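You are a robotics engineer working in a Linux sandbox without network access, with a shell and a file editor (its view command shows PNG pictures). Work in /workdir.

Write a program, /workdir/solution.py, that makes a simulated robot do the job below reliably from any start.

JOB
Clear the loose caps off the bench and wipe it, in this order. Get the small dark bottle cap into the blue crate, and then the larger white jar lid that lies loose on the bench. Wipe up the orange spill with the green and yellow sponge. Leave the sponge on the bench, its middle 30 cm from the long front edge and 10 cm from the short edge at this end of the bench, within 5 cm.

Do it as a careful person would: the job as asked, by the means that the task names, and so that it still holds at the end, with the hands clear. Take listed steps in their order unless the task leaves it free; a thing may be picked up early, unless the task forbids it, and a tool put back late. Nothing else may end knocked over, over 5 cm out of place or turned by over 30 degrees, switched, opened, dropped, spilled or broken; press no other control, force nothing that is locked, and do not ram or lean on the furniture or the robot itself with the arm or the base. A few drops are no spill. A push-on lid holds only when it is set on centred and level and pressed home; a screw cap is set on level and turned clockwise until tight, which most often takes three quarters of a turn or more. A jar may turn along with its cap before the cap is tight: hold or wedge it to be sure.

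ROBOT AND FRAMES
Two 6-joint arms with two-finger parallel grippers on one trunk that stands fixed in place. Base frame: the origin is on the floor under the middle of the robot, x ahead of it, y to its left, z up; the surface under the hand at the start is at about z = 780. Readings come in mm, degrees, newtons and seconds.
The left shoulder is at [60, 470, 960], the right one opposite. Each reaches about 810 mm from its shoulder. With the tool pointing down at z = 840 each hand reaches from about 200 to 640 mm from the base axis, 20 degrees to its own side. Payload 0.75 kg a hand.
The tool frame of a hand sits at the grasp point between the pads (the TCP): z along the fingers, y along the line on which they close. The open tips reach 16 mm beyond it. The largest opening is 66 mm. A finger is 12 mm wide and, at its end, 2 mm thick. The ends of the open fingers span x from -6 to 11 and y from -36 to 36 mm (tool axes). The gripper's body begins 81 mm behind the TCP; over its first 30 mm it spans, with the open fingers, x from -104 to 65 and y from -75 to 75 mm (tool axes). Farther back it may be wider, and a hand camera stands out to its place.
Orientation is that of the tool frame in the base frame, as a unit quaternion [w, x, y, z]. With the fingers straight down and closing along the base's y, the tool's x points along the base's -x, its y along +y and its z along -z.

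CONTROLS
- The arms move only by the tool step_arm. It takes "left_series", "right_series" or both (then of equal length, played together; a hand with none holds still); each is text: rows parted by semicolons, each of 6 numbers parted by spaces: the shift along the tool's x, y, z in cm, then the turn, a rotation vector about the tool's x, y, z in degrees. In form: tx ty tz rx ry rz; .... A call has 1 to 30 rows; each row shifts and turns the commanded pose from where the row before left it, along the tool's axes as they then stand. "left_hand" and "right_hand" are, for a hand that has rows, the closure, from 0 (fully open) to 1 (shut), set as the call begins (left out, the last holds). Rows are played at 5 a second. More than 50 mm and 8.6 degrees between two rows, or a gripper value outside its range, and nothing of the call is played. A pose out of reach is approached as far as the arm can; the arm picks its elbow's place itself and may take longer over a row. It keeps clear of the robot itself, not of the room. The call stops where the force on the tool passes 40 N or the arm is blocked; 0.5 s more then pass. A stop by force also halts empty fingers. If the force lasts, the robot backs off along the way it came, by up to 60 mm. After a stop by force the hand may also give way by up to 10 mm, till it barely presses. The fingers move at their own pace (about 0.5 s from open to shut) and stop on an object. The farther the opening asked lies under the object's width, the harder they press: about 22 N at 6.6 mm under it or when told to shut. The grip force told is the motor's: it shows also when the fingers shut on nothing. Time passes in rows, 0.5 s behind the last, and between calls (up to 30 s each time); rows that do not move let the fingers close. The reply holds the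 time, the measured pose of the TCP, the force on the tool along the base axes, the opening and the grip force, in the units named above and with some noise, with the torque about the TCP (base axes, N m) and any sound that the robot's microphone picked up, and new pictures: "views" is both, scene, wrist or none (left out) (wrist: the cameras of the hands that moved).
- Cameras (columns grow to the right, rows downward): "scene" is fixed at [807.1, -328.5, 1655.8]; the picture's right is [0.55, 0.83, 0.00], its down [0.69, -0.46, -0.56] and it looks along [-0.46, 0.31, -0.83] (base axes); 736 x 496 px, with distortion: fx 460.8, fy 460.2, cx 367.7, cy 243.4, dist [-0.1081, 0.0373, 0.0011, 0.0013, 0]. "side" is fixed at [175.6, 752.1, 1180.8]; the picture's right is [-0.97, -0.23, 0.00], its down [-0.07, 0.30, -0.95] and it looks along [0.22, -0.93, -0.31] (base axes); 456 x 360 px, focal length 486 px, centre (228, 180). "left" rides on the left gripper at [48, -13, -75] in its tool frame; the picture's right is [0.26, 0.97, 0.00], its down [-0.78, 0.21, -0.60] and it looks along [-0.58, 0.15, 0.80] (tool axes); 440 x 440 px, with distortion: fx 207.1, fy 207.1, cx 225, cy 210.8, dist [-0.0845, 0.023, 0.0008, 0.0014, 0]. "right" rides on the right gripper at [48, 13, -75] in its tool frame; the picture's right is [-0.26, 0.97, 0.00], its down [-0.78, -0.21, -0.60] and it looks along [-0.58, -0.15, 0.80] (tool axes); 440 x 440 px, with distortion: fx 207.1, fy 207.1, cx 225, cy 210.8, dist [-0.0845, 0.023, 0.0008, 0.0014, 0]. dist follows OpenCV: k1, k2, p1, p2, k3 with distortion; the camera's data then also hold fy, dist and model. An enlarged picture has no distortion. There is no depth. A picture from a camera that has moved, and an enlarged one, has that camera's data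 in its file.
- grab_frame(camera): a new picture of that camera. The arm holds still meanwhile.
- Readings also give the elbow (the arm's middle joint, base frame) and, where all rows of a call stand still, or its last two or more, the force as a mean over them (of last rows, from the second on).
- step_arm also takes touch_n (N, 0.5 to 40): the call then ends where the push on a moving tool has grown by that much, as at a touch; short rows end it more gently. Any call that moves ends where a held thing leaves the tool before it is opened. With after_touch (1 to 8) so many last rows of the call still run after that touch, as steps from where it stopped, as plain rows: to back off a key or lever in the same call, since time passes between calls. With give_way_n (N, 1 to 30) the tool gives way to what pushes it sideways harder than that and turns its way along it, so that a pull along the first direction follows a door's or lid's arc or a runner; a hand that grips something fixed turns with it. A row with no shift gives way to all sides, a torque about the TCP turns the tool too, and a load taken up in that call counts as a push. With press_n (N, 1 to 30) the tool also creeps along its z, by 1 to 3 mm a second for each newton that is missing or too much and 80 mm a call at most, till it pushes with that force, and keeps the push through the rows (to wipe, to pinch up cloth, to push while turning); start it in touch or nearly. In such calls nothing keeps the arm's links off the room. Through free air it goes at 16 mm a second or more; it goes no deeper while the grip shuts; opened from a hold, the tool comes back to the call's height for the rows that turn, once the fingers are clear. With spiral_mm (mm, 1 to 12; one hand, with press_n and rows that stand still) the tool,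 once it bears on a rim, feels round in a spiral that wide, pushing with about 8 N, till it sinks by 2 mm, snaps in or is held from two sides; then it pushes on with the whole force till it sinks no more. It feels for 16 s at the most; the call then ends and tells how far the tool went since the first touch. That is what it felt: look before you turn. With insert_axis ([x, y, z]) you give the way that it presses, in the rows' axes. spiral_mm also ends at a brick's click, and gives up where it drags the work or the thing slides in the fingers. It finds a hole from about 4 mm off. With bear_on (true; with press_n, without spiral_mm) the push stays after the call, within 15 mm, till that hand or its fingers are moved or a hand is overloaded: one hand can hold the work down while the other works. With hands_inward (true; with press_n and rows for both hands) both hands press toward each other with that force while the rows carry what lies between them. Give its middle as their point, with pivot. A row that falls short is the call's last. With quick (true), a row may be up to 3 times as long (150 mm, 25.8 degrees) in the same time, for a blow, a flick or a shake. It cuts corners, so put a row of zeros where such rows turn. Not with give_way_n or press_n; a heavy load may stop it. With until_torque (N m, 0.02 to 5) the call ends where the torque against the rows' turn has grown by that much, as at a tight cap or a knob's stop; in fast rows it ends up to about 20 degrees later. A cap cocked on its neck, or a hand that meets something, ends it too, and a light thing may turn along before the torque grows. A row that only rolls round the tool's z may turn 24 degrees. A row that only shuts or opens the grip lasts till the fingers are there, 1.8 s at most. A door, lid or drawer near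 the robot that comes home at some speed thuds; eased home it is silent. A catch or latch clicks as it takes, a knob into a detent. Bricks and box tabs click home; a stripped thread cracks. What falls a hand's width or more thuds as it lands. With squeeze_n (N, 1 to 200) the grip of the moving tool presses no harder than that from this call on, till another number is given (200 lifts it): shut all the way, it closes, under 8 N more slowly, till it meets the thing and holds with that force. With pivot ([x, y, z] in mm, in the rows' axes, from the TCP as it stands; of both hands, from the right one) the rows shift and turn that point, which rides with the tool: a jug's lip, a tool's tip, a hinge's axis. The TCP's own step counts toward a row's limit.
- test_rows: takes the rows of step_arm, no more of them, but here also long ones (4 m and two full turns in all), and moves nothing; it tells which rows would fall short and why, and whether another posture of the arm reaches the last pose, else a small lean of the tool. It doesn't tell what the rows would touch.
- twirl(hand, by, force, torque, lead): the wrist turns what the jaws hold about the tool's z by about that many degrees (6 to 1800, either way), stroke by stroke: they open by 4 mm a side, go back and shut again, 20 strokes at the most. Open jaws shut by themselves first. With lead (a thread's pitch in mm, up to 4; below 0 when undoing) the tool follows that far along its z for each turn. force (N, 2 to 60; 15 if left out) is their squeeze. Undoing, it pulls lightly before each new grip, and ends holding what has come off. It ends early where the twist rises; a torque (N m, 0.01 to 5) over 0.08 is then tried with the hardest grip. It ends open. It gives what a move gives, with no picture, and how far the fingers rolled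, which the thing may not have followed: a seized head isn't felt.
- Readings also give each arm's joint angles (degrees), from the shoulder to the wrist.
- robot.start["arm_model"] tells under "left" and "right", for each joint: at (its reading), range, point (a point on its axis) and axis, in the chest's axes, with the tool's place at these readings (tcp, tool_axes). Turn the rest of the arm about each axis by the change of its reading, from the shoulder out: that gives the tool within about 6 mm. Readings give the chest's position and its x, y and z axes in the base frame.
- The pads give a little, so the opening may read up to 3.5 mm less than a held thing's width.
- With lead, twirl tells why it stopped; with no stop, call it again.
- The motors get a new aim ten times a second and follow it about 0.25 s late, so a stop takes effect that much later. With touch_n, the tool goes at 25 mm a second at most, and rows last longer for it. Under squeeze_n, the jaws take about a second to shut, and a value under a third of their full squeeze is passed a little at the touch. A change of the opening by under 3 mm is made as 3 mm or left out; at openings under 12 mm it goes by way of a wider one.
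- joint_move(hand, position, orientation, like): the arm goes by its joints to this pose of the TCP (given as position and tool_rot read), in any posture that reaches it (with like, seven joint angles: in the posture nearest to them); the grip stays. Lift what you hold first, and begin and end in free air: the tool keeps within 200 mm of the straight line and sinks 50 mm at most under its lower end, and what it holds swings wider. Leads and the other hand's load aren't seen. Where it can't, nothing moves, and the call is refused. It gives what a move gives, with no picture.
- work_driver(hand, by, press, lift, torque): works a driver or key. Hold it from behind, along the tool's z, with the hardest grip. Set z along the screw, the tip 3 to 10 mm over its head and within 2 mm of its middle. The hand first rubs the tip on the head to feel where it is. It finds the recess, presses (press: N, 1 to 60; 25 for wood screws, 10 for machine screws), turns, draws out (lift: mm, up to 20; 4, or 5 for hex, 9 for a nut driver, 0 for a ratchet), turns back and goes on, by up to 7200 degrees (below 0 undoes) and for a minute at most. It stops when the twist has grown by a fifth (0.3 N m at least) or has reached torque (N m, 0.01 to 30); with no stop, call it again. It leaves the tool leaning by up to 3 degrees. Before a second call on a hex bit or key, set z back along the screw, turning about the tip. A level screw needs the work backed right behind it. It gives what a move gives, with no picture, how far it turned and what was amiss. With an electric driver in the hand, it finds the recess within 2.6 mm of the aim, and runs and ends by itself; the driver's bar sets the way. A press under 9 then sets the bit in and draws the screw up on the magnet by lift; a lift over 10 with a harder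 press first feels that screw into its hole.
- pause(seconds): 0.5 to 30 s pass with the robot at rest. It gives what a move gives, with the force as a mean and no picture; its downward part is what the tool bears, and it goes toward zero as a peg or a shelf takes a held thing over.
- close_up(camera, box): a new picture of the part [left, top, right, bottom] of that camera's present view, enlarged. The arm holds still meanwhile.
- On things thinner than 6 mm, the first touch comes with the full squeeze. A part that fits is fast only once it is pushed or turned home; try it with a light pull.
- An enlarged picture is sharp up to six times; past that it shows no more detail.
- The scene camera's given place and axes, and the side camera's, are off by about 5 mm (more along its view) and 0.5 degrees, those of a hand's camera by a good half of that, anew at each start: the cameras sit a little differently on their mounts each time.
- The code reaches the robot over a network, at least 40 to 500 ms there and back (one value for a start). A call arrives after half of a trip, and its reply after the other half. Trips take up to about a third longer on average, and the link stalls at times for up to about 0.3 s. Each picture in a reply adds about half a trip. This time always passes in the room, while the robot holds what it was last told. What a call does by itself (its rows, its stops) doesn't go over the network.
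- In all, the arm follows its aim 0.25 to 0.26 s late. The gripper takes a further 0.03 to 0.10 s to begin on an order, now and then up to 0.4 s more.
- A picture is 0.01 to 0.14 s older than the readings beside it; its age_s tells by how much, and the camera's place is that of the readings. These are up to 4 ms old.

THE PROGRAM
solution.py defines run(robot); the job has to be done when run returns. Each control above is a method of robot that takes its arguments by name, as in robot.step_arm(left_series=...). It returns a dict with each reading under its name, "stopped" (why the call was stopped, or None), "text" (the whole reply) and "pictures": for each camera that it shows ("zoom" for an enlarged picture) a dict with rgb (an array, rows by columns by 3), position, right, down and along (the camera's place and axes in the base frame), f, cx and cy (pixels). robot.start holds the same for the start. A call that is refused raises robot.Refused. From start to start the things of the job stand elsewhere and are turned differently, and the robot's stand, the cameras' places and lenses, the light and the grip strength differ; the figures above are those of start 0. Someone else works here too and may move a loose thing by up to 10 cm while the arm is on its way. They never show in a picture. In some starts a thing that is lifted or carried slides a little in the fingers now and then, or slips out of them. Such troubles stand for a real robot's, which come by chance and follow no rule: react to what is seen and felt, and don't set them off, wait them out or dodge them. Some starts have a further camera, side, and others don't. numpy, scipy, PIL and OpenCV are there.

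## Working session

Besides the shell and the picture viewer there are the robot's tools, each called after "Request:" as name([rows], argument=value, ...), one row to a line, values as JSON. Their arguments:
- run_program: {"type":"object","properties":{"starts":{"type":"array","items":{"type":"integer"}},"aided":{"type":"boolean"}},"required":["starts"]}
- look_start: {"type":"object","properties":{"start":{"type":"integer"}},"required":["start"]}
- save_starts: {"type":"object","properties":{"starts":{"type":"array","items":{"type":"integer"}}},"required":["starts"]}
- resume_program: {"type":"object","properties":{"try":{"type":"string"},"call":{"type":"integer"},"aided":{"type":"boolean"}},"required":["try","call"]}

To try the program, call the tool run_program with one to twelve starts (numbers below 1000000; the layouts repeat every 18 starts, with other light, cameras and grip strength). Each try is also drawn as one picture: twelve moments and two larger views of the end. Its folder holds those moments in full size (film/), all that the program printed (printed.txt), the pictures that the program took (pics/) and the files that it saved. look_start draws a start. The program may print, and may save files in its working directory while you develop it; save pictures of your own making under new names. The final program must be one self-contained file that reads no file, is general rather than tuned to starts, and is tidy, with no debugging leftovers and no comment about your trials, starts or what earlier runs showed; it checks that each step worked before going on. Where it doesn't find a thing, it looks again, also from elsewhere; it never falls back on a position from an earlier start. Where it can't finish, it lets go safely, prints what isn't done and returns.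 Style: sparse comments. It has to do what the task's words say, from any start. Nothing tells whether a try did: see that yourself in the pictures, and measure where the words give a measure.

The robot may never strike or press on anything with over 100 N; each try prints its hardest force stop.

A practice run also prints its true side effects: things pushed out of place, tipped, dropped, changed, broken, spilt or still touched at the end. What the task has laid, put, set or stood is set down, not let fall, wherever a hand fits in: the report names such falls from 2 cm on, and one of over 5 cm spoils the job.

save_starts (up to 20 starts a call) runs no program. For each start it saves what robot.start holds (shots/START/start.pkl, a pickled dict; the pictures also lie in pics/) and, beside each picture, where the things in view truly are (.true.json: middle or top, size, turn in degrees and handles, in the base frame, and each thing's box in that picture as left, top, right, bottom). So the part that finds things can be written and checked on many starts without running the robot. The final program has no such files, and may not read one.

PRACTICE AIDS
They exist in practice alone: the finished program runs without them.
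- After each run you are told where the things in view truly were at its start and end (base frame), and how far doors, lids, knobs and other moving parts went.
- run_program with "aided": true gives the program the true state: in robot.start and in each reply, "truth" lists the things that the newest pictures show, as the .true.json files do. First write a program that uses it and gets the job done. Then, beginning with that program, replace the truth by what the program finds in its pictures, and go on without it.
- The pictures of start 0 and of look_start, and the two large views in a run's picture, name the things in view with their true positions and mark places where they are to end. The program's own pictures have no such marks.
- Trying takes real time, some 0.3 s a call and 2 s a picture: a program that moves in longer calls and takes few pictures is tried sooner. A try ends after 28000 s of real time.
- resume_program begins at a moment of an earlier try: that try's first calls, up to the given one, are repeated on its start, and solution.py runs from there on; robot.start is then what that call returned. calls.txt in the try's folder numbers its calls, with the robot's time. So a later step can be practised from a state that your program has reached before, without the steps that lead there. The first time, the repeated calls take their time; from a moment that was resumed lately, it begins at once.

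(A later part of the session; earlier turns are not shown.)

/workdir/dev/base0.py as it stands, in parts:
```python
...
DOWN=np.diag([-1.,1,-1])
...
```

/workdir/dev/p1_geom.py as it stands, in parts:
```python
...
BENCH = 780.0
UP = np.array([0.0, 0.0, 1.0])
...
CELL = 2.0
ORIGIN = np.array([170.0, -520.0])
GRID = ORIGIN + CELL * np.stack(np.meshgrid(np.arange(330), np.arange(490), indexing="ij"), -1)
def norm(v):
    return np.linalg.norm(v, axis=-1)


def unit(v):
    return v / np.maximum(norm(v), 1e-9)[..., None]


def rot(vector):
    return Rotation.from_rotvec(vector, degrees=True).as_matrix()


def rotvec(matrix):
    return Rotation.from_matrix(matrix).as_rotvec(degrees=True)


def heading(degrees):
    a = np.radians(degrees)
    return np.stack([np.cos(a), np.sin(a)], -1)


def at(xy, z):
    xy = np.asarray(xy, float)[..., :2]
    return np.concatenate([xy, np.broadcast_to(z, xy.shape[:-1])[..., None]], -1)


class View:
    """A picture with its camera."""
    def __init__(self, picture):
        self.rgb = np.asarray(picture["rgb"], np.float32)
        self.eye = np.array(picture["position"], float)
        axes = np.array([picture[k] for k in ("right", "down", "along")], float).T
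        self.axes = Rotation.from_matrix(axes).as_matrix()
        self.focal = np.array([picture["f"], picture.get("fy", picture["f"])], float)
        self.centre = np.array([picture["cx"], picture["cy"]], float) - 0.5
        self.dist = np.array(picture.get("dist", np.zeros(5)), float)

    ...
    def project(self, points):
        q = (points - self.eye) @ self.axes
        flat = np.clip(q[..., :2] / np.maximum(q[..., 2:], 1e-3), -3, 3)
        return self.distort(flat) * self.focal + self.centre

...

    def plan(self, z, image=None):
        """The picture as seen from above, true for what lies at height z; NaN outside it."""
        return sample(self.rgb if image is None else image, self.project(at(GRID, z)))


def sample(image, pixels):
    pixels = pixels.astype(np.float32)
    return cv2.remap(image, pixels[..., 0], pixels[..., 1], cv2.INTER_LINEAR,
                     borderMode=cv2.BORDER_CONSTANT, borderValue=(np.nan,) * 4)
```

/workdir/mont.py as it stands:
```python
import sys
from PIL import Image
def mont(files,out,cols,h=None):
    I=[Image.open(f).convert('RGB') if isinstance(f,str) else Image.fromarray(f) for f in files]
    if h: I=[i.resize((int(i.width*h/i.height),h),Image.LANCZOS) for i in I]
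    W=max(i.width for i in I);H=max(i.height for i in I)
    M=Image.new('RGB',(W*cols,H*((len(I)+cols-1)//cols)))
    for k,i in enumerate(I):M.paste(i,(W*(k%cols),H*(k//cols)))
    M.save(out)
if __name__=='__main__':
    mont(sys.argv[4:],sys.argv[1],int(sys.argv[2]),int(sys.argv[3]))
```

View /workdir/pics/a.png

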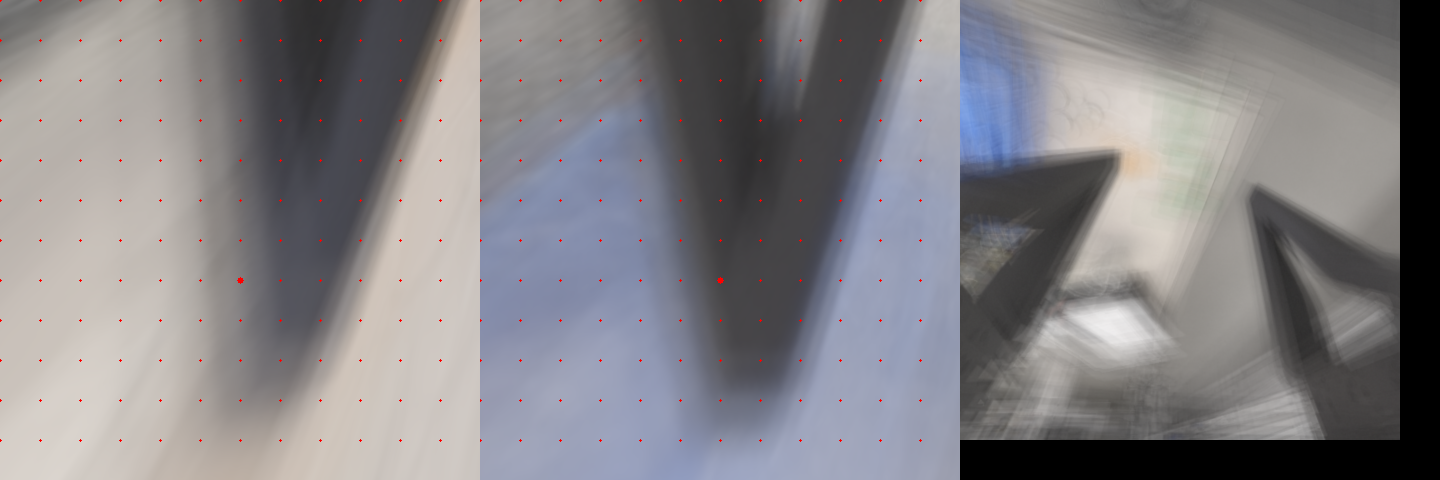

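```bash
cd /workdir; cat > dev/p2_see.py <<'E'
from p1_geom import *  # dev


def balanced(rgb):
    """The picture in units of the bench's colour."""
    pixels = cv2.blur(rgb, (5, 5))[::4, ::4].reshape(-1, 3) + 1
    plain = pixels[pixels.max(1) < 1.4 * pixels.min(1)]
    if len(plain) < 50:
        plain = pixels
    low, high = np.percentile(plain[:, 1], [70, 90])
    return rgb / np.median(plain[(plain[:, 1] >= low) & (plain[:, 1] <= high)], 0)


def cue(image, name):
    """How much each pixel of a balanced picture looks like the named thing."""
    r, g, b = np.moveaxis(image, -1, 0)
    if name == "crate":
        return b - r
    if name == "sponge":
        return 2.5 * (g - r)
    if name == "spill":
        return r - b
    if name == "cap":
        return 3 * (g - r) - g
    if name == "finger":
        return -g
    return (r + g + b) / 3


def coloured(image, name):
    r, g, b = np.moveaxis(cv2.GaussianBlur(image, (0, 0), 0.8), -1, 0)
    if name == "crate":
        return (b > 1.5 * r + 0.17) & (b > 1.25 * g)
    if name == "green":
        return (g > 1.25 * r + 0.02) & (g > 1.08 * b + 0.02)
    if name == "yellow":
        return (g > 1.6 * b + 0.05) & (r > g) & (r < 1.3 * g)
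    return (r > 1.13 * g + 0.02) & (g > 1.1 * b) & (r - g > 0.55 * (g - b))


def circle(radius, count=48):
    normals = heading(np.arange(count) * 360 / count)
    return radius * normals, normals


def rectangle(length, width, corner, count=14):
    points, normals = [], []
    for k, (depth, span) in enumerate([(length, width), (width, length)] * 2):
        out, along = heading(90 * k), heading(90 * k + 90)
        steps = np.linspace(-1, 1, count)[:, None] * (span / 2 - corner)
        points.append(out * depth / 2 + steps * along)
        normals.append(np.tile(out, (count, 1)))
    return np.vstack(points), np.vstack(normals)


RADIUS = {"cap": 19.0, "lid": 28.0, "bottle": 32.0, "glass": 39.0}
SIZE = {"crate": np.array([300.0, 225.0]), "sponge": np.array([90.0, 60.0])}
HEIGHT = {"cap": 16.0, "lid": 15.0, "sponge": 32.0, "crate": 100.0, "spill": 1.0,
          "bottle": 225.0, "glass": 115.0}
# The height at which a thing's colour ends on the side that faces the camera.
SKIRT = {"cap": 0.0, "lid": 15.0, "sponge": 24.0, "crate": 0.0, "spill": 1.0}


class Thing:
    """Something upright that stands at xy, turned by yaw."""

    def __init__(self, name, xy, yaw=0.0, score=1.0, shape=None):
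        self.name, self.xy, self.yaw, self.score = name, np.array(xy, float), float(yaw), score
        self.foot = BENCH
        if shape is None:
            shape = rectangle(*SIZE[name], 11) if name in SIZE else circle(RADIUS[name])
        self.shape = shape

    @property
    def axes(self):
        return np.array([heading(self.yaw), heading(self.yaw + 90)])

    def outline(self, eye):
        """Points and tangents of the outline that it shows to a camera at eye."""
        points, normals = self.shape[0] @ self.axes + self.xy, self.shape[1] @ self.axes
        facing = np.sum((eye[:2] - points) * normals, 1) > 0
        z = self.foot + np.where(facing, SKIRT[self.name], HEIGHT[self.name])
        return at(points, z), np.cross(at(normals, 0), UP)


def find_edges(view, name, points, tangents, reach):
    """Near each projected outline point, the pixel where the cue falls off outward."""
    pixels = view.project(points)
    along = unit(view.project(points + 0.5 * tangents) - pixels)
    normals = np.c_[along[:, 1], -along[:, 0]]
    steps = np.arange(-reach - 3, reach + 3.1, 0.5)
    lines = pixels[:, None] + steps[:, None] * normals[:, None]
    profile = sample(view.cue(name), lines)
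    drop = np.nan_to_num(-2 * ndimage.gaussian_filter1d(profile, 1.6, 1, order=1, truncate=2.5))
    weight = np.where(np.abs(steps) <= reach, 1 - 0.4 * (steps / reach) ** 2, 0)
    best = np.clip(np.argmax(drop * weight, 1), 1, len(steps) - 2)
    before, peak, after = (drop[np.arange(len(best)), best + k] for k in (-1, 0, 1))
    found = (peak > 0.018) & (peak >= before) & (peak >= after) & (np.minimum(before, after) > 0)
    shift = steps[best] + 0.25 * (after - before) / np.maximum(2 * peak - before - after, 1e-6)
    return pixels + np.where(found, shift, 0)[:, None] * normals, normals, found


def refine(view, thing, reaches=(5, 2.5)):
    """Fit a thing's outline to the picture. Its score is the share of the outline that is seen."""
    for reach in reaches:
        points, tangents = thing.outline(view.eye)
        scale = view.focal[0] / norm(points.mean(0) - view.eye)
        edges, normals, found = find_edges(view, thing.name, points, tangents, max(2.5, reach * scale))
        middle = at(thing.xy, 0)

        def misses(x):
            moved = (points - middle) @ rot(UP * x[2]).T + middle + at(x[:2], 0)
            return np.r_[np.sum((view.project(moved) - edges) * normals, 1)[found], x / 20]

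        slack = max(0.7, 0.7 * scale)
        fit = least_squares(misses, np.zeros(3), loss="cauchy", f_scale=slack)
        score = np.sum(np.abs(fit.fun[:-3]) < 2 * slack) / len(points)
        thing = Thing(thing.name, thing.xy + fit.x[:2], thing.yaw + fit.x[2], score, thing.shape)
    return thing


def shifted(plan, offset):
    """The plan's value at that offset (mm) from each cell."""
    return sample(plan, ((GRID + offset - ORIGIN) / CELL)[..., ::-1])


def peaks(score, count):
    score = np.nan_to_num(score)
    cells = np.argwhere((score == ndimage.maximum_filter(score, 15)) & (score > 0))
    order = np.argsort(-score[tuple(cells.T)])[:count]
    return [(GRID[i, j], score[i, j]) for i, j in cells[order]]


def blobs(mask, least_area):
    labels, _ = ndimage.label(mask)
    areas = np.bincount(labels.ravel())[1:] * CELL ** 2
    return [labels == k + 1 for k in np.argsort(-areas) if areas[k] >= least_area]


def bounding_box(points):
    """Middle, length and width, and the heading of the length."""
    middle, size, angle = cv2.minAreaRect(points.astype(np.float32))
    return np.array(middle), np.sort(size)[::-1], angle if size[0] >= size[1] else angle + 90


def find_disc(view, name, area):
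    """The cap or the lid, within an area of the plan."""
    radius = RADIUS[name]

    def traits(z):
        r, g, b = np.moveaxis(np.log(cv2.GaussianBlur(view.plan(z), (0, 0), 1.3) + 0.05), -1, 0)
        return np.dstack([g, g - r, g - b])

    top, foot = traits(BENCH + HEIGHT[name]), traits(BENCH)
    votes = 0
    for out in circle(1, 16)[1]:
        inner = shifted(top, out * (radius - 7))
        facing = ((view.eye[:2] - GRID) @ out > radius)[..., None]
        outer = np.where(facing, shifted(foot, out * (radius + 7)), shifted(top, out * (radius + 7)))
        light, green, yellow = np.moveaxis(inner, -1, 0)
        step = inner - outer
        if name == "lid":
            fits = (light > -0.25) & (np.abs(green - 0.05) < 0.09) & (np.abs(yellow) < 0.12)
            contrast = step[..., 0] / 0.25 + np.clip(step[..., 1] / 0.1, 0, 0.5)
        else:
            fits = (light < 0.1) & (light > -1.3) & (np.abs(green - 0.1) < 0.085) & (np.abs(yellow - 0.05) < 0.11)
            contrast = np.where(outer[..., 2] < -0.3, 0.6, step[..., 1] / 0.045)
        votes = votes + fits * np.clip(np.nan_to_num(contrast), -0.5, 1) / 16
    best = None
    for xy, vote in peaks(votes * area, 3):
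        if vote > 0.45:
            thing = refine(view, Thing(name, xy))
            thing.score *= vote
            if thing.score > (best.score if best else 0.3):
                best = thing
    return best


def find_sponge(view, area):
    best = None
    for blob in blobs(coloured(view.plan(BENCH + HEIGHT["sponge"]), "green") & area, 2000)[:4]:
        middle, size, yaw = bounding_box(GRID[blob])
        if size[0] < 135:
            for turn in (0, 90):
                thing = refine(view, Thing("sponge", middle, yaw + turn), (12, 6, 2.5))
                if thing.score > (best.score if best else 0.55):
                    best = thing
    return best


def find_crate(view):
    """The crate, its yaw pointing to the end that holds the bags."""
    footprint = np.ones(GRID.shape[:2], bool)
    for z in (0, HEIGHT["crate"]):
        blue = coloured(view.plan(BENCH + z), "crate")
        parts = blobs(ndimage.binary_dilation(blue, iterations=5), 20000)
        if not parts:
            return None
        hull = cv2.convexHull(cv2.findNonZero((parts[0] & blue).astype(np.uint8)))
        footprint &= cv2.fillConvexPoly(np.zeros(blue.shape, np.uint8), hull, 1) > 0
    if not footprint.any():
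        return None
    middle, _, yaw = bounding_box(GRID[footprint])
    crate = refine(view, Thing("crate", middle, yaw), (25, 12, 5))
    if crate.score < 0.3:
        return None
    local = (GRID - crate.xy) @ crate.axes.T
    plan = view.plan(BENCH + 80)
    pale = (plan[..., 0] > 0.58 * plan[..., 2]) & (plan[..., 1] > 0.55)
    pale &= np.all(np.abs(local) < SIZE["crate"] / 2 - 15, -1)
    if np.sum(np.sign(local[pale, 0])) < 0:
        crate.yaw += 180
    return crate


def wet_cells(view, area):
    """The cells of the plan that show the orange liquid, with the highlights on it."""
    orange = coloured(view.plan(BENCH + HEIGHT["spill"]), "spill") & area
    return ndimage.binary_fill_holes(ndimage.binary_closing(orange, iterations=3))


def spill_outline(wet):
    contours = cv2.findContours(wet.astype(np.uint8), cv2.RETR_EXTERNAL, cv2.CHAIN_APPROX_NONE)[0]
    points = ORIGIN + CELL * max(contours, key=len)[:, 0, ::-1]
    points = ndimage.gaussian_filter1d(points, 1.5, 0, mode="wrap")
    along = unit(np.roll(points, -1, 0) - np.roll(points, 1, 0))
    normals, middle = np.c_[along[:, 1], -along[:, 0]], points.mean(0)
    normals *= np.sign(np.sum((points - middle) * normals))
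    return Thing("spill", middle, shape=((points - middle)[::3], normals[::3]))
E
python - <<'E'
import re
s=open('/workdir/dev/p1_geom.py').read()
s=s.replace('''        self.rgb = np.asarray(picture["rgb"], np.float32)
''','''        self.rgb = np.asarray(picture["rgb"], np.float32)  # dev
        self.image = balanced(np.asarray(picture["rgb"], np.float32))
''')
s=s.replace('''    def plan(self, z, image=None):''','''    def cue(self, name):
        return cv2.GaussianBlur(cue(self.image, name), (5, 5), 0.8)

    def plan(self, z):''').replace("self.rgb if image is None else image","self.image")
t=open('/workdir/dev/p2_see.py').read()
i,j=t.index('def balanced'),t.index('def coloured')
s+='\n\n'+t[i:j].rstrip()+'\n';t=t[:i]+t[j:]
open('/workdir/dev/p1_geom.py','w').write(s);open('/workdir/dev/p2_see.py','w').write(t)
E
cat > dev/tu.py <<'E'
import sys,pickle,json,glob,time;sys.path[:0]=['dev','.']
import numpy as np
from mont import mont
np.set_printoptions(precision=1,suppress=True,linewidth=200)
def tidy(things,T=None):
    T={} if T is None else T
    for t in things:
        n=t['name'];c=np.array(t['centre'])
        if n=='lid':
            if t['size'][0]<60:T['cap' if t['size'][0]<40 else 'lid']=(c,0)
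        elif n=='sample crate':T['crate']=(c,t['yaw']+90)
        elif n=='sponge':
            K=np.array(t['corners'])[:,:2];e=max([K[1]-K[0]+K[2]-K[3],K[2]-K[1]+K[3]-K[0]],key=np.linalg.norm);T[n]=(c,np.degrees(np.arctan2(e[1],e[0])))
        elif n=='drink bottle':T['bottle']=(c,0)
        elif n=='drinking glass':T['glass']=(c,0)
        elif n=='lab bench':T['bench']=(c+[-483,1885,390],0);T.setdefault('glass',(c+[-88,1686,448],0))
    return T
def truth(s):
    T={}
    for f in glob.glob(f'shots/{s}/pics/*.true.json'):tidy(json.load(open(f))['things'],T)
    return T
def start(s):return pickle.load(open(f'shots/{s}/start.pkl','rb'))
def starts():return sorted(int(f.split('/')[1]) for f in glob.glob('shots/*'))
def show(t,T,n,mod=180):
    if t is None:return f'{n} ---------------'
    d=t.xy-T[n][0][:2] if n in T else t.xy
    a=(t.yaw-T[n][1]+mod/2)%mod-mod/2 if n in('crate','sponge') else None
    return f'{n} {d[0]:4.0f} {d[1]:4.0f}'+(f' {a:5.1f}' if a is not None else '')+f' s{t.score:.2f}'
E
cat > dev/t_see.py <<'E'
from tu import *
from p2_see import *
for s in starts():
    T=truth(s);t0=time.time();v=View(start(s)['pictures'][sys.argv[1]])
    area=(GRID[...,0]>220)&(GRID[...,0]<700)&(GRID[...,1]<350)&(GRID[...,1]>-200)
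    print(f'{s:3}',show(find_crate(v),T,'crate',360),'|',show(find_disc(v,'cap',area),T,'cap'),'|',show(find_disc(v,'lid',area),T,'lid'),'|',show(find_sponge(v,area),T,'sponge'),[int(b.sum()*4) for b in blobs(wet_cells(v,area),1)][:5],f'{time.time()-t0:.1f}')
E
python dev/t_see.py scene
```

```text
  0 crate    1   -2   0.6 s0.61 | cap   -1   -3 s0.88 | lid   -1   -2 s0.83 | sponge   -3   -4   0.7 s0.89 [4400] 0.7
  1 crate    5    9  -0.4 s0.84 | cap    7    9 s0.49 | lid    7    7 s0.88 | sponge    9   11   0.2 s0.91 [4464] 0.7
  2 crate    0   -0   0.3 s0.89 | cap    1    0 s0.88 | lid    2   -0 s1.00 | sponge    1   -0  -0.2 s0.75 [4616] 0.6
  3 crate    7   -6   0.1 s0.84 | cap   10   -6 s0.85 | lid    9   -6 s0.88 | sponge   10   -9  -0.8 s0.59 [4616] 0.7
  4 crate   -0   -4   0.4 s0.36 | cap    2   -9 s0.91 | lid    0  -10 s0.96 | sponge    1  -12   0.2 s0.93 [4280] 0.6
  5 crate   -1   -0   0.1 s0.71 | cap   -2   -1 s0.96 | lid   -2    0 s0.94 | sponge   -5   -4   0.5 s0.70 [4684] 0.7
  6 crate    7   -5  -0.2 s0.66 | cap   10   -6 s0.98 | lid    9   -5 s0.90 | sponge    7   -6   1.2 s0.62 [4596] 0.6
  7 crate    4    7  -0.3 s0.52 | cap    8    7 s0.94 | lid --------------- | sponge    7    3  -0.4 s0.70 [4604] 0.7
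  8 crate  -15    1  -0.2 s0.64 | cap  -13    4 s0.96 | lid  -10    3 s1.00 | sponge  -11    7  -0.7 s0.68 [4772] 0.6
  9 crate   -2    6  -0.0 s0.70 | cap   -0    5 s0.92 | lid   -0    4 s0.90 | sponge    0    4  -0.8 s0.93 [4536] 0.6
 10 crate   14  -10   0.8 s0.68 | cap   14  -12 s1.00 | lid   13  -10 s0.77 | sponge   13  -13  -0.2 s0.70 [4676] 0.6
 11 crate   -0   15   0.3 s0.75 | cap    0   15 s0.94 | lid    0   14 s0.96 | sponge   -1   15  -0.1 s0.57 [4688] 0.7
 12 crate   16   -5   0.1 s0.50 | cap   22  -11 s0.72 | lid   18  -10 s0.83 | sponge   18  -17   1.2 s0.73 [4344] 0.6
 13 crate   -8    5  -0.4 s0.95 | cap   -6    5 s0.81 | lid --------------- | sponge   -5    4  -0.8 s0.73 [4684] 0.6
 14 crate   -3   10  -0.1 s0.59 | cap   -3   10 s0.96 | lid   -4   10 s0.90 | sponge   -4    5   0.1 s0.61 [4144] 0.6
 15 crate   -2    6   0.4 s0.46 | cap    0    2 s0.96 | lid   -1    2 s0.83 | sponge   -4    1  -0.2 s0.88 [4428] 0.7
 16 crate    6    0  -0.4 s0.71 | cap    6    1 s0.92 | lid    7    0 s0.77 | sponge    6    1   0.6 s0.75 [4232] 0.6
 17 crate  -13  -14  -0.1 s0.84 | cap  -11  -13 s0.85 | lid   -9  -12 s0.96 | sponge  -10  -12  -0.7 s0.68 [4756] 0.7
```

```bash
cd /workdir; cat > dev/t_fing.py <<'E'
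from tu import *
from p2_see import *
M0=np.array([[-3.5,-0.5,7,24.5,15.5],[-8.5,-1.2,7.5,21.5,15.5]])  # near, far: low(-30), low tip, up tip, up(-30), z tip
def model(M,sg,o):
    P=[];T=[]
    for m,side in zip(M,(sg,-sg)):
        c=np.array([[m[0],0,-30],[m[1],0,m[4]],[m[2],0,m[4]],[m[3],0,-30]]);c[:,1]=side*o/2
        for k,f in enumerate((np.linspace(.25,.93,10),np.linspace(.3,.7,3),np.linspace(.07,.75,10))):
            P.append(c[k]+f[:,None]*(c[k+1]-c[k]));T.append(np.tile(unit(c[k+1]-c[k])*side,(len(f),1)))
    return np.vstack(P),np.vstack(T)
D=[]
for s in starts():
    st=start(s)
    for n,sg in(('left',-1),('right',1)):
        v=View(st['pictures'][n]);R=Rotation.from_quat(np.roll(st[n+'_tool_rot'],-1)).as_matrix();p=np.array(st[n+'_position'])
        v.eye=(v.eye-p)@R;v.axes=R.T@v.axes;D.append([v,sg,st[n+'_opening'],np.zeros(3),v.eye.copy()])
M=M0.copy()
for it in range(4):
  E=[]
  for d in D:
    v,sg,o,x,e0=d
    for reach in (10,5,3):
        P,T=model(M,sg,o);e,nn,ok=find_edges(v,'finger',P-x,T,reach)
        f=least_squares(lambda x:np.r_[np.sum((v.project(P-x)-e)*nn,1)[ok],x/8],x,loss='cauchy',f_scale=1);x=f.x
    d[3]=x;E.append((e,nn,ok))
    if it==3:print(sg,e0,x,ok.sum(),np.sqrt(np.mean(f.fun**2)).round(2),end='\n' if sg>0 else ' | ')
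  def res(y):
    X=y[10:].reshape(-1,3)
    return np.concatenate([np.sum((d[0].project(model(y[:10].reshape(2,5),d[1],d[2])[0]-x)-e)*nn,1)[ok] for d,x,(e,nn,ok) in zip(D,X,E)]+[X.ravel()/8,(y[[4,9]]-16)*2,(y[1:3]-y[6:8])*2])
  y=least_squares(res,np.r_[M.ravel(),np.ravel([d[3] for d in D])],loss='soft_l1',f_scale=.5).x;M=y[:10].reshape(2,5)
print(M);X=np.array([d[3] for d in D]);print(X[::2].mean(0),X[1::2].mean(0),X.std(0))
E
python dev/t_fing.py
```

```text
-1 [ 48.1 -12.9 -73.8] [ 0.7  3.5 -5.2] 45 0.21 | 1 [ 48.1  13.1 -74.7] [ 1.7 -4.2  1.2] 39 0.46
-1 [ 48.  -12.6 -74. ] [-0.1  5.5 -2.2] 38 0.57 | 1 [ 48.9  12.7 -74.7] [-0.7  0.5  0.5] 45 0.23
-1 [ 48.2 -13.2 -73.6] [-0.5 -1.9 -3. ] 44 0.2 | 1 [ 47.8  12.4 -74.5] [-2.9 -0.4  2.1] 40 0.41
-1 [ 48.4 -12.8 -73.9] [ 0.2  0.1 -3.6] 40 0.14 | 1 [ 47.5  12.9 -74.4] [-0.8 -1.2  0.1] 40 0.27
-1 [ 48.2 -12.6 -73.6] [ 1.8 -0.8  1.1] 40 0.43 | 1 [ 48.   12.4 -74.7] [ 3.4  0.5 -3.6] 42 0.28
-1 [ 48.3 -12.8 -73.8] [-2.3 -1.9 -1.7] 41 0.33 | 1 [ 48.7  13.1 -74.4] [-0.5 -2.2 -0.9] 43 0.27
-1 [ 48.3 -13.  -74. ] [ 0.4 -4.1 -3.9] 44 0.31 | 1 [ 48.3  12.7 -74.7] [-0.9 -1.  -2.8] 44 0.43
-1 [ 48.2 -12.9 -73.7] [ 1.  -0.1  0.4] 43 0.22 | 1 [ 48.7  13.2 -74.5] [ 2.  -0.6 -2.9] 43 0.19
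-1 [ 48.2 -12.9 -73.8] [-4.   0.7  4.2] 42 0.35 | 1 [ 48.4  13.  -74.5] [ 2.8  2.9 -4.3] 42 0.38
-1 [ 48.3 -12.8 -73.8] [-1.4 -0.6 -1.9] 42 0.25 | 1 [ 47.9  12.8 -74.7] [-2.4 -0.1  1.8] 46 0.29
-1 [ 48.2 -13.  -74. ] [-0.2  2.8 -0.7] 43 0.24 | 1 [ 47.9  12.9 -74.6] [ 2.6 -0.6 -3.9] 40 0.28
-1 [ 48.2 -12.8 -73.8] [-0.4 -2.6  2. ] 41 0.61 | 1 [ 48.5  12.7 -74.5] [-1.7 -0.4 -0.5] 45 0.3
-1 [ 48.2 -12.9 -73.9] [ 1.1 -1.  -3. ] 42 0.18 | 1 [ 47.8  13.1 -74.8] [-0.4 -0.9  4.8] 40 0.27
-1 [ 48.3 -12.9 -73.8] [ 1.3 -1.   1.4] 40 0.44 | 1 [ 48.3  12.8 -74.5] [-2.3 -1.6  0.3] 40 0.37
-1 [ 48.1 -13.  -73.5] [-0.9  1.3 -0.2] 41 0.18 | 1 [ 48.2  12.3 -74.6] [-2.1 -1.  -0.8] 43 0.39
-1 [ 48.2 -12.9 -74. ] [ 3.3  0.2 -6.7] 45 0.22 | 1 [ 48.   13.2 -74.4] [ 1.8 -0.2 -2.7] 39 0.2
-1 [ 48. -13. -74.] [-1.7 -1.   1. ] 44 0.2 | 1 [ 48.4  12.8 -74.8] [1.9 3.  0.1] 42 0.57
-1 [ 48.  -12.7 -73.7] [-0.5 -0.1 -0.7] 45 0.09 | 1 [ 48.7  12.4 -74.7] [ 0.8 -1.1 -4.2] 42 0.14
[[ -5.9  -2.    8.5  25.   16.3]
 [-11.4  -1.9   8.4  22.7  15.9]]
[-0.1 -0.1 -1.3] [ 0.1 -0.5 -0.9] [1.8 1.9 2.6]
```

```bash
cd /workdir; cat > dev/t_err.py <<'E'
from tu import *
from p2_see import *
import p2_see,copy
def coarse(v,things,pivot):
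    g=np.arange(-9,9.1,1.5);W=np.stack(np.meshgrid(g,g,g),-1).reshape(-1,3);Rs=rot(W);sc=0
    for t in things:
        P,T=t.outline(v.eye);N=np.cross(UP,T);im=v.cue(t.name)
        f=lambda Q:sample(im,v.project((Q-pivot)@Rs+pivot))
        sc=sc+np.clip(np.nan_to_num(f(P-6*N)-f(P+6*N)),-.3,.3).sum(1)
    return W[np.argmax(sc-0.02*(W**2).sum(1))]
def posed(v,p,x):
    w=copy.copy(v);w.eye=p+x[3:]+rot(x[:3])@(v.eye-p);w.axes=rot(x[:3])@v.axes;return w
out={}
for s in (8,1,15,11):
    L=pickle.load(open(f'runs/003_start{s}/log.pkl','rb'));T=truth(s)
    things=[Thing(n,T[n][0][:2],T[n][1]) for n in('crate','cap','lid','sponge')]
    for r in L[1:]:
        for n in('left','right'):
            if n in r['pictures']:
                v=View(r['pictures'][n]);R=Rotation.from_quat(np.roll(r[n+'_tool_rot'],-1)).as_matrix();p=np.array(r[n+'_position'])
                dark=ndimage.binary_dilation(ndimage.binary_opening(v.image.max(2)<.3,iterations=4),iterations=4);v.image[dark]=np.nan
                x=np.r_[coarse(v,things,p),0,0,0]
                for reach in(8,4,3):
                    w=posed(v,p,x);E=[]
                    for t in things:
                        P,Tn=t.outline(w.eye);e,nn,ok=find_edges(w,t.name,P,Tn,reach);E.append((P[ok],e[ok],nn[ok]))
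                    P,e,nn=map(np.vstack,zip(*E))
                    f=least_squares(lambda x:np.r_[np.sum((posed(v,p,x).project(P)-e)*nn,1),x/10],x,loss='cauchy',f_scale=.7);x=f.x
                k=(np.abs(f.fun)<1).sum()-6
                if s in (8,15) and k>60:print(s,n[0],p.round(0),'att',rotvec(R@DOWN).round(0),'world',x[:3],'tool',x[:3]@R,'shift',x[3:],k)
                out.setdefault((s,n),[]).append((p,R,r[n+'_joint angles'],x,k))
pickle.dump(out,open('dev/err.pkl','wb'))
E
python dev/t_err.py
```

```text
8 r [ 419. -134. 1086.] att [ 0. -0. -0.] world [-0.8 -0.9  7. ] tool [ 0.8 -0.9 -7. ] shift [-7.   5.5  3.8] 140
8 r [ 420. -132. 1084.] att [  0.   0. -60.] world [-0.2 -0.7  6.9] tool [-0.5 -0.5 -6.9] shift [-1.6  5.9  4.4] 109
8 r [ 420. -132. 1083.] att [ 0. -0. 60.] world [-0.6 -0.7  7.1] tool [ 0.9  0.2 -7.1] shift [-4.4 -0.3  2.9] 145
8 r [ 420. -131. 1080.] att [  0.  -0. 120.] world [-0.5 -1.2  6.8] tool [ 0.7  1.  -6.8] shift [-1.9 -2.9  3.4] 139
8 r [ 421. -131. 1084.] att [  -0.    1. -180.] world [-0.4 -1.4  6.7] tool [-0.4  1.3 -6.7] shift [ 0.8 -0.2  3.6] 146
8 r [ 421. -133. 1084.] att [-12.  11. 120.] world [-0.9  0.8  6.6] tool [ 0.3  0.7 -6.6] shift [-0.7 -1.8  4.8] 130
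8 r [ 420. -133. 1082.] att [-12.  11. 118.] world [-0.9  1.   6.5] tool [ 0.3  0.7 -6.6] shift [-0.3 -1.3  5.1] 140
8 r [ 427. -135. 1074.] att [-10.  11. 118.] world [-0.7  0.5  6.5] tool [ 0.6  0.8 -6.5] shift [-1.4 -1.9  8. ] 143
8 r [ 279. -225. 1002.] att [-11.  12. 118.] world [-1.   0.   7.4] tool [ 1.1  1.3 -7.2] shift [-1.5 -0.5  5.5] 80
8 r [ 390. -129.  955.] att [-10.  10. 118.] world [-1.  -0.1  6.8] tool [ 1.   1.3 -6.7] shift [-2.8 -1.   5.9] 93
8 l [ 380.  131. 1083.] att [-0.  0. -0.] world [-1.   0.5 -1.5] tool [1.  0.5 1.5] shift [10.1  1.7 -6.4] 110
8 l [ 379.  131. 1084.] att [-0.  0. 60.] world [-3.1 -0.4 -1.9] tool [1.9 2.5 1.9] shift [  3.5  17.8 -10. ] 72
8 l [ 380.  130. 1082.] att [  0.  -0. -59.] world [-1.1 -0.7 -1.5] tool [-0.  -1.3  1.5] shift [ 2.5 -2.8 -9. ] 129
8 l [ 380.  131. 1082.] att [  -0.   -0. -120.] world [-1.8 -0.3 -1.6] tool [-1.2 -1.4  1.6] shift [ -0.7  -0.1 -10.8] 139
8 l [ 380.  130. 1082.] att [   0.   -0. -180.] world [ 0.6  0.6 -1.8] tool [ 0.6 -0.6  1.8] shift [ 1.6 -5.6  0.7] 136
8 l [ 379.  131. 1082.] att [   0.   14. -102.] world [-1.9  1.  -1.6] tool [ 0.4 -1.8  2. ] shift [  5.8   0.6 -11.5] 108
8 l [ 356.   51. 1040.] att [  -9.    7. -102.] world [-0.5 -0.5 -0.8] tool [-0.5 -0.3  0.8] shift [-1.5 -4.4  0. ] 124
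8 l [348.  69. 951.] att [-17.   2. -99.] world [-0.8 -0.7 -1.1] tool [-0.6 -0.5  1.4] shift [-1.8 -6.2 -3.9] 113
8 l [451. 134. 910.] att [-18.  -0. -99.] world [-1.3 -1.  -1.1] tool [-0.9 -0.8  1.5] shift [-2.6 -8.  -8.1] 111
8 l [452. 133. 909.] att [-15.   6. -55.] world [ 0.6 -2.1 -0.3] tool [-2.1 -0.6  0.5] shift [-4.2 -3.7  1.9] 87
8 l [453. 133. 909.] att [ -19.   -8. -144.] world [-0.8 -1.  -1.4] tool [-0.8  0.3  1.7] shift [-3.7 -3.2 -3.7] 108
8 l [454. 133. 909.] att [ 16.  17. 168.] world [-0.8 -0.8 -1.7] tool [-0.3  0.5  2. ] shift [-3.6  0.6 -2.8] 77
8 l [454. 134. 909.] att [ 12.  17. 151.] world [-2.2 -1.7 -0.2] tool [-1.1  2.4  1. ] shift [-8.   4.7 -6.4] 98
8 l [453. 133. 909.] att [ 12.  17. 151.] world [-2.2 -1.8 -0.5] tool [-1.   2.4  1.3] shift [-8.1  4.7 -6.2] 96
15 r [ 390.  -80. 1085.] att [ 0.  0. -0.] world [-1.8 -1.3  4.5] tool [ 1.8 -1.3 -4.5] shift [-1.8  0.4  0.5] 138
15 r [ 391.  -79. 1085.] att [  0.   0. -60.] world [-1.8 -1.2  4.5] tool [-0.1 -2.2 -4.5] shift [-1.   0.5  0.1] 102
15 r [ 393.  -78. 1075.] att [ 0.  1. 60.] world [-2.  -1.3  4.5] tool [ 2.2  1.1 -4.4] shift [-2.6 -0.9 -1. ] 165
15 r [ 393.  -77. 1069.] att [  1.   1. 120.] world [-1.9 -1.1  4.5] tool [-0.   2.3 -4.5] shift [ 0.9 -2.   0.2] 113
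15 r [ 392.  -79. 1083.] att [  0.  -1. 180.] world [-2.3 -1.2  4.2] tool [-2.3  1.2 -4.2] shift [ 0.7  0.5 -0.9] 133
15 r [ 392.  -82. 1084.] att [ -4.   3. 165.] world [-2.4 -0.8  4.2] tool [-1.9  1.6 -4.3] shift [ 1.4  0.  -0.1] 146
15 r [ 392.  -82. 1084.] att [ -4.   3. 164.] world [-2.4 -0.7  4.3] tool [-1.9  1.5 -4.3] shift [ 2.2 -0.7 -0. ] 141
15 r [ 391.  -82. 1083.] att [ -4.   3. 164.] world [-2.4 -0.8  4.2] tool [-1.9  1.5 -4.3] shift [ 1.8 -0.   0.1] 151
15 r [340. -98. 960.] att [ -4.   4. 164.] world [-2.5 -1.4  6. ] tool [-1.7  2.2 -6. ] shift [ 4.3 -1.   1.4] 93
15 l [ 380.  131. 1084.] att [-0.  0. -0.] world [-0.8 -0.6  2.6] tool [ 0.8 -0.6 -2.6] shift [-5.3 -3.6  6.4] 120
15 l [ 379.  130. 1083.] att [ 0.  0. 60.] world [-1.3 -0.7  2.5] tool [ 1.3  0.7 -2.5] shift [-4.3 -4.3  6.5] 133
15 l [ 379.  130. 1082.] att [ -0.   0. -60.] world [-1.3 -0.4  2.5] tool [ 0.3 -1.3 -2.5] shift [-2.2  1.8  5.6] 141
15 l [ 380.  130. 1082.] att [  -0.   -0. -120.] world [-0.4 -0.2  2.4] tool [-0.4 -0.2 -2.4] shift [ 2.  -1.3 10.7] 132
15 l [ 379.  130. 1082.] att [  0.   0. 180.] world [-0.  -0.   2.2] tool [-0.   0.  -2.2] shift [ 5.3 -6.4 10.9] 112
15 l [ 377.  130. 1083.] att [  -0.   13. -112.] world [-1.2 -1.7  2.8] tool [-1.7 -0.9 -2.8] shift [-3.9  2.9  6.1] 121
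15 l [ 377.  130. 1083.] att [  -0.   13. -112.] world [-0.5 -0.9  2.4] tool [-0.8 -0.5 -2.5] shift [ 0.9 -0.2  8.5] 115
15 l [ 381.  156. 1002.] att [ -10.    8. -110.] world [-0.8 -0.5  2.4] tool [-0.9 -1.  -2.2] shift [2.6 2.2 4.7] 103
15 l [497. 206. 971.] att [ -10.    6. -110.] world [-0.6 -1.   2.5] tool [-1.4 -0.6 -2.3] shift [1.  1.4 3.1] 143
15 l [498. 207. 971.] att [ -6.   9. -66.] world [-1.  -0.6  2.3] tool [-0.  -1.5 -2. ] shift [-0.1  2.7  2.9] 95
15 l [498. 207. 970.] att [ -2.  10. -21.] world [-2.6 -1.   2.5] tool [ 2.4 -2.  -2. ] shift [-3.4  7.4 -0.2] 92
15 l [499. 207. 970.] att [ -14.    3. -155.] world [-2.3 -1.5  3.1] tool [-3.2  0.2 -2.7] shift [-0.9  5.8 -1.3] 112
15 l [500. 207. 969.] att [ 14.   3. 159.] world [-2.3 -1.5  3.2] tool [-2.2  2.4 -2.8] shift [-0.4  4.7  0.6] 137
15 l [499. 207. 969.] att [ 14.   3. 155.] world [-2.3 -1.4  3.2] tool [-2.   2.5 -2.8] shift [-0.3  4.4  0.4] 135
15 l [499. 207. 969.] att [ 14.   3. 155.] world [-2.3 -1.5  3.2] tool [-2.   2.6 -2.8] shift [-0.5  4.4  0.6] 126
```

```bash
cd /workdir; cat > dev/t_dim.py <<'E'
from tu import *
from p2_see import *
import copy
from scipy.sparse import lil_matrix
def posed(v,p,x):
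    w=copy.copy(v);w.eye=p+x[3:]+rot(x[:3])@(v.eye-p);w.axes=rot(x[:3])@v.axes;return w
N=('crate','cap','lid','sponge');D=[]
for s in range(18):
    T=truth(s);v=View(start(s)['pictures']['scene']);D.append([v,v.eye.copy(),np.zeros(6),[Thing(n,T[n][0][:2],T[n][1]) for n in N],np.r_[.5,.5,.5,5,5,5]])
err=pickle.load(open('dev/err.pkl','rb'))
for s in (8,1,15,11):
    L=pickle.load(open(f'runs/003_start{s}/log.pkl','rb'));T=truth(s)
    for n in('left','right'):
        for r,(p,R,q,x,k) in zip([r for r in L[1:] if n in r['pictures']],err[s,n]):
            if k>100:
                v=View(r['pictures'][n]);dark=ndimage.binary_dilation(ndimage.binary_opening(v.image.max(2)<.3,iterations=4),iterations=4);v.image[dark]=np.nan
                D.append([v,p,x,[Thing(n,T[n][0][:2],T[n][1]) for n in N],np.r_[5,5,5,5,5,5]])
g=np.zeros((4,2,2)) # thing, facing, (grow, dz)
for reach in (12,5,3,3):
    E=[]
    for v,p,x,things,sd in D:
        w=posed(v,p,x);rows=[]
        for i,t in enumerate(things):
            P,Tn=t.outline(w.eye);Nn=np.cross(UP,Tn);fa=(np.sum((w.eye-P)*Nn,1)>0).astype(int)
            e,nn,ok=find_edges(w,t.name,P+Nn*g[i,fa,:1]+UP*g[i,fa,1:],Tn,reach)
            rows.append(np.c_[P,Nn,e,nn,fa*0+i,fa][ok])
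        E.append(np.vstack(rows))
    def one(d,e,x,g):
        gg=g[e[:,10].astype(int),e[:,11].astype(int)]
        return np.r_[np.sum((posed(d[0],d[1],x).project(e[:,:3]+e[:,3:6]*gg[:,:1]+UP*gg[:,1:])-e[:,6:8])*e[:,8:10],1),x/d[4]]
    for d,e in zip(D,E):d[2]=least_squares(lambda x:one(d,e,x,g),d[2],loss='cauchy',f_scale=1).x
    if reach>5:continue
    res=lambda y:np.concatenate([one(d,e,x,y[:16].reshape(4,2,2)) for d,e,x in zip(D,E,y[16:].reshape(-1,6))]+[y[:16]/1.5])
    y0=np.r_[g.ravel(),np.ravel([d[2] for d in D])];S=lil_matrix((len(res(y0)),len(y0)));S[:,:16]=1;k=0
    for j,e in enumerate(E):S[k:k+len(e)+6,16+6*j:22+6*j]=1;k+=len(e)+6
    f=least_squares(res,y0,loss='cauchy',f_scale=.6,jac_sparsity=S,max_nfev=25,x_scale='jac');g=f.x[:16].reshape(4,2,2)
    for d,x in zip(D,f.x[16:].reshape(-1,6)):d[2]=x
    print(np.median(np.abs(f.fun)).round(2),{n:g[i].ravel() for i,n in enumerate(N)})
E
python dev/t_dim.py
cat > dev/t_bot.py <<'E'
from tu import *
from p2_see import *
o=[]
G=np.stack(np.meshgrid(np.arange(-50,50,1.),np.arange(240,-10,-1.)),-1)
for s,n,k in [(5,'scene','bottle'),(11,'scene','bottle'),(8,'side','bottle'),(9,'scene','bottle'),(16,'scene','bottle'),(13,'scene','bottle'),(15,'scene','bottle'),(7,'right','bottle'),(8,'side','glass'),(5,'scene','glass'),(9,'scene','glass'),(15,'scene','glass'),(17,'scene','glass'),(12,'left','glass')]:
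    v=View(start(s)['pictures'][n]);c=truth(s)[k][0][:2];d=unit(c-v.eye[:2]);e=np.array([d[1],-d[0]])
    im=np.nan_to_num(sample(v.image,v.project(at(c+G[...,:1]*e,780+G[...,1]))))
    if k=='bottle':print(s,n,[np.median(im[240-z-3:240-z+3,42:58].reshape(-1,3),0).round(2).tolist().__repr__()[:0]+'%.2f %.2f %.2f'%tuple(np.median(im[240-z-3:240-z+3,42:58].reshape(-1,3),0)) for z in (90,150,170)])
    im=np.clip(im*170,0,255).astype('uint8');im[40::50,:4]=255,0,0
    o.append(im)
mont(o,'pics/a.png',14)
E
python dev/t_bot.py
```

```text
0.14 {'crate': array([ 0.1,  0.1, -0.2,  1.1]), 'cap': array([ 0.2, -1.6,  0.3,  1. ]), 'lid': array([-0.4, -0.1, -0.4, -1.2]), 'sponge': array([ 1.1, -0.8,  0.9,  1.4])}
0.11 {'crate': array([ 0.1,  0.2, -0.3,  1.1]), 'cap': array([ 0.3, -1.7,  0.3,  1.1]), 'lid': array([-0.4, -0.3, -0.5, -1.4]), 'sponge': array([ 1.5, -1.2,  1.2,  1.9])}
0.1 {'crate': array([ 0.1,  0.2, -0.2,  1.1]), 'cap': array([ 0.3, -1.8,  0.4,  1.2]), 'lid': array([-0.4, -0.4, -0.5, -1.5]), 'sponge': array([ 1.6, -1.3,  1.4,  2.1])}
5 scene ['0.53 0.55 0.43', '0.56 0.59 0.55', '0.43 0.46 0.45']
11 scene ['0.36 0.44 0.36', '0.50 0.53 0.50', '0.43 0.47 0.46']
8 side ['0.80 0.80 0.70', '0.35 0.45 0.40', '0.56 0.59 0.60']
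9 scene ['0.74 0.80 0.77', '0.45 0.48 0.48', '0.74 0.78 0.77']
16 scene ['0.32 0.42 0.35', '0.47 0.50 0.46', '0.47 0.51 0.46']
13 scene ['0.39 0.45 0.38', '0.46 0.49 0.46', '0.51 0.53 0.50']
15 scene ['0.32 0.40 0.33', '0.59 0.63 0.62', '0.58 0.63 0.62']
7 right ['0.44 0.43 0.37', '0.41 0.46 0.45', '0.41 0.45 0.45']
```

View /workdir/pics/a.png

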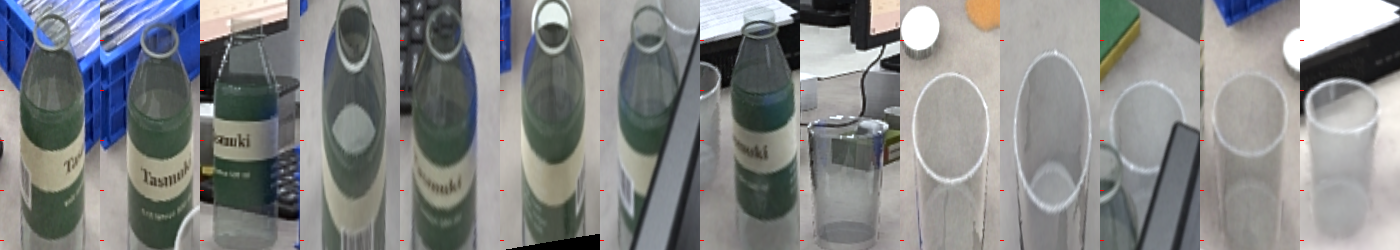

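```bash
cd /workdir; python - <<'E'
s=open('dev/p2_see.py').read()
s=s.replace('RADIUS = {"cap": 19.0, "lid": 28.0,','RADIUS = {"cap": 19.2, "lid": 27.6,')
s=s.replace('np.array([90.0, 60.0])','np.array([92.5, 62.5])').replace('{"cap": 16.0, "lid": 15.0, "sponge": 32.0,','{"cap": 15.0, "lid": 14.5, "sponge": 31.0,')
s=s.replace('{"cap": 0.0, "lid": 15.0, "sponge": 24.0, "crate": 0.0, "spill": 1.0}','{"cap": 1.0, "lid": 14.0, "sponge": 26.0, "crate": 1.0, "spill": 1.0}')
s+='''

def ring_votes(view, radius, z):
    """For each cell, how well a thin bright ring at that height shows around it."""
    grey = view.plan(z).mean(2)
    votes = 0
    for out in circle(1, 32)[1]:
        inner, ring, outer = (shifted(grey, out * (radius + d)) for d in (-5, 0, 5))
        votes = votes + np.nan_to_num(np.clip((ring - np.maximum(inner, outer)) / 0.05, 0, 1) - 0.15)
    return ndimage.maximum_filter(votes / 32, 5)


def label_votes(view):
    """For each cell, how well the bottle's label, green with a pale band, shows above it."""
    front = unit(view.eye[:2] - GRID)
    side = front @ np.array([[0.0, 1.0], [-1.0, 0.0]])
    r, g, b = np.moveaxis(cv2.GaussianBlur(view.image, (5, 5), 1.0), -1, 0)
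    green = np.where(np.isnan(g), np.nan, (g > 1.1 * r + 0.01) & (g > b) & (g < 0.7)).astype(np.float32)

    def share(heights, offsets):
        seen = [sample(green, view.project(at(GRID + ahead * front + aside * side, BENCH + z)))
                for z in heights for ahead, aside in offsets]
        return np.nan_to_num(seen, nan=0.2).mean(0)

    face = RADIUS["bottle"] * heading(np.array([-55, -25, 0, 25, 55]))
    beside = [(0, -42), (0, 42)]
    return (0.6 * share((55, 80), face) + 0.6 * share((142, 160), face)
            - 0.6 * share((105, 122), face) - 0.6 * share((70, 150), beside))


def find_upright(views, name, area):
    """The bottle or the glass, from all views together."""
    top = BENCH + HEIGHT[name]
    if name == "glass":
        votes = sum(ring_votes(view, RADIUS[name] - 1.5, top) for view in views)
    else:
        votes = sum(label_votes(view) + 0.6 * ring_votes(view, 17, top) for view in views)
    return next((Thing(name, xy, score=vote) for xy, vote in peaks(votes * area, 1) if vote > 0.0), None)


def find_corner(view):
    """The bench's corner; its yaw is that of the short edge, away from the front edge."""
    plan = view.plan(BENCH)
    grey = np.where(plan.max(2) < 1.5 * plan.min(2) + 0.05, plan[..., 1], np.nan).astype(np.float32)

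    def border(inward):
        inside, outside = shifted(grey, 6 * heading(inward)), shifted(grey, -6 * heading(inward))
        beyond = shifted(grey, -30 * heading(inward))
        return GRID[(inside > 0.55) & (outside < 0.8 * inside) & (beyond < 0.8 * inside)]

    def line(points, inward):
        depth = np.sort(points @ heading(inward))
        ends = np.searchsorted(depth, depth + 12)
        first = np.argmax(ends - np.arange(len(depth)))
        return depth[first:ends[first]]

    front, end = border(0), border(-90)
    if min(len(front), len(end)) < 100:
        return None
    yaw = max(np.arange(-20, 20.1, 0.5), key=lambda a: len(line(front, a)) + len(line(end, a - 90)))
    front, end = line(front, yaw), line(end, yaw - 90)
    if min(len(front), len(end)) < 400:
        return None
    return Thing("corner", front.mean() * heading(yaw) + end.mean() * heading(yaw - 90), yaw, min(len(front), len(end)), shape=())
'''
open('dev/p2_see.py','w').write(s)
E
cat > dev/t_see2.py <<'E'
from tu import *
from p2_see import *
for s in starts():
    T=truth(s);t0=time.time();v=View(start(s)['pictures'][sys.argv[1]])
    area=(GRID[...,0]>250)&(GRID[...,0]<780)&(GRID[...,1]<330)&(GRID[...,1]>-300)
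    c=find_corner(v);o=[]
    for n in('bottle','glass'):
        t=find_upright([v],n,area);u=find_upright([v],n,area&(norm(GRID-t.xy)>45));o+=[show(t,T,n),f'next {u.score:.2f} |']
    print(f'{s:3}',show(c,T,'bench'),c and c.yaw,'|',*o,f'{time.time()-t0:.1f}')
E
python dev/t_see2.py scene
```

```text
  0 bench   12   -9 s1515.00 0.5 | bottle  686 -148 s0.52 next 0.50 | glass   -1   -5 s0.72 next 0.27 | 2.1
  1 bench   24    7 s1299.00 -0.5 | bottle  668 -134 s0.87 next 0.44 | glass    7    9 s0.69 next 0.33 | 2.1
  2 bench   17   -3 s1053.00 0.0 | bottle  718  -98 s0.63 next 0.44 | glass   -3   -3 s0.68 next 0.31 | 2.1
  3 bench   27  -12 s923.00 0.0 | bottle  672  -70 s0.84 next 0.52 | glass    3   -9 s0.85 next 0.28 | 2.2
  4 bench   17  -19 s1346.00 0.0 | bottle  698 -178 s0.64 next 0.47 | glass   -1  -17 s0.69 next 0.30 | 2.2
  5 bench    9   -5 s746.00 0.5 | bottle   -1    0 s1.13 next 0.69 | glass   -1   -3 s0.84 next 0.26 | 2.1
  6 bench   27  -10 s696.00 0.0 | bottle  770 -112 s0.95 next 0.73 | glass    9   -7 s0.85 next 0.31 | 2.0
  7 bench   25    2 s969.00 -0.5 | bottle    4    8 s0.65 next 0.58 | glass    7    7 s0.85 next 0.36 | 2.2
  8 bench    1    3 s1227.00 0.0 | bottle   -4    1 s0.89 next 0.75 | glass   -3    5 s0.73 next 0.38 | 2.1
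  9 bench   18    1 s1456.00 -0.5 | bottle -210  185 s0.58 next 0.48 | glass    1   -1 s0.82 next 0.24 | 2.1
 10 bench   28  -18 s1049.00 0.5 | bottle   16  -12 s0.71 next 0.66 | glass    9   -9 s0.59 next 0.29 | 2.1
 11 bench   15   11 s830.00 0.0 | bottle   -3   11 s1.06 next 0.64 | glass    1   11 s0.85 next 0.32 | 2.1
 12 bench   39  -20 s1048.00 0.0 | bottle   18   -5 s0.56 next 0.31 | glass   13  -13 s0.79 next 0.32 | 2.1
 13 bench   12    4 s1088.00 -0.5 | bottle   -1    6 s0.84 next 0.51 | glass   -5    3 s0.69 next 0.22 | 2.1
 14 bench  512    5 s416.00 0.5 | bottle  692  -66 s1.13 next 0.58 | glass   -9   11 s0.66 next 0.27 | 2.2
 15 bench   13   -6 s1494.00 0.5 | bottle   -5    2 s0.59 next 0.52 | glass    1    3 s0.63 next 0.21 | 2.2
 16 bench   23   -3 s777.00 0.0 | bottle    0    6 s0.91 next 0.61 | glass    3    3 s0.40 next 0.35 | 2.0
 17 bench --------------- None | bottle   -9  -14 s0.93 next 0.71 | glass   -7  -11 s0.63 next 0.31 | 2.1
```

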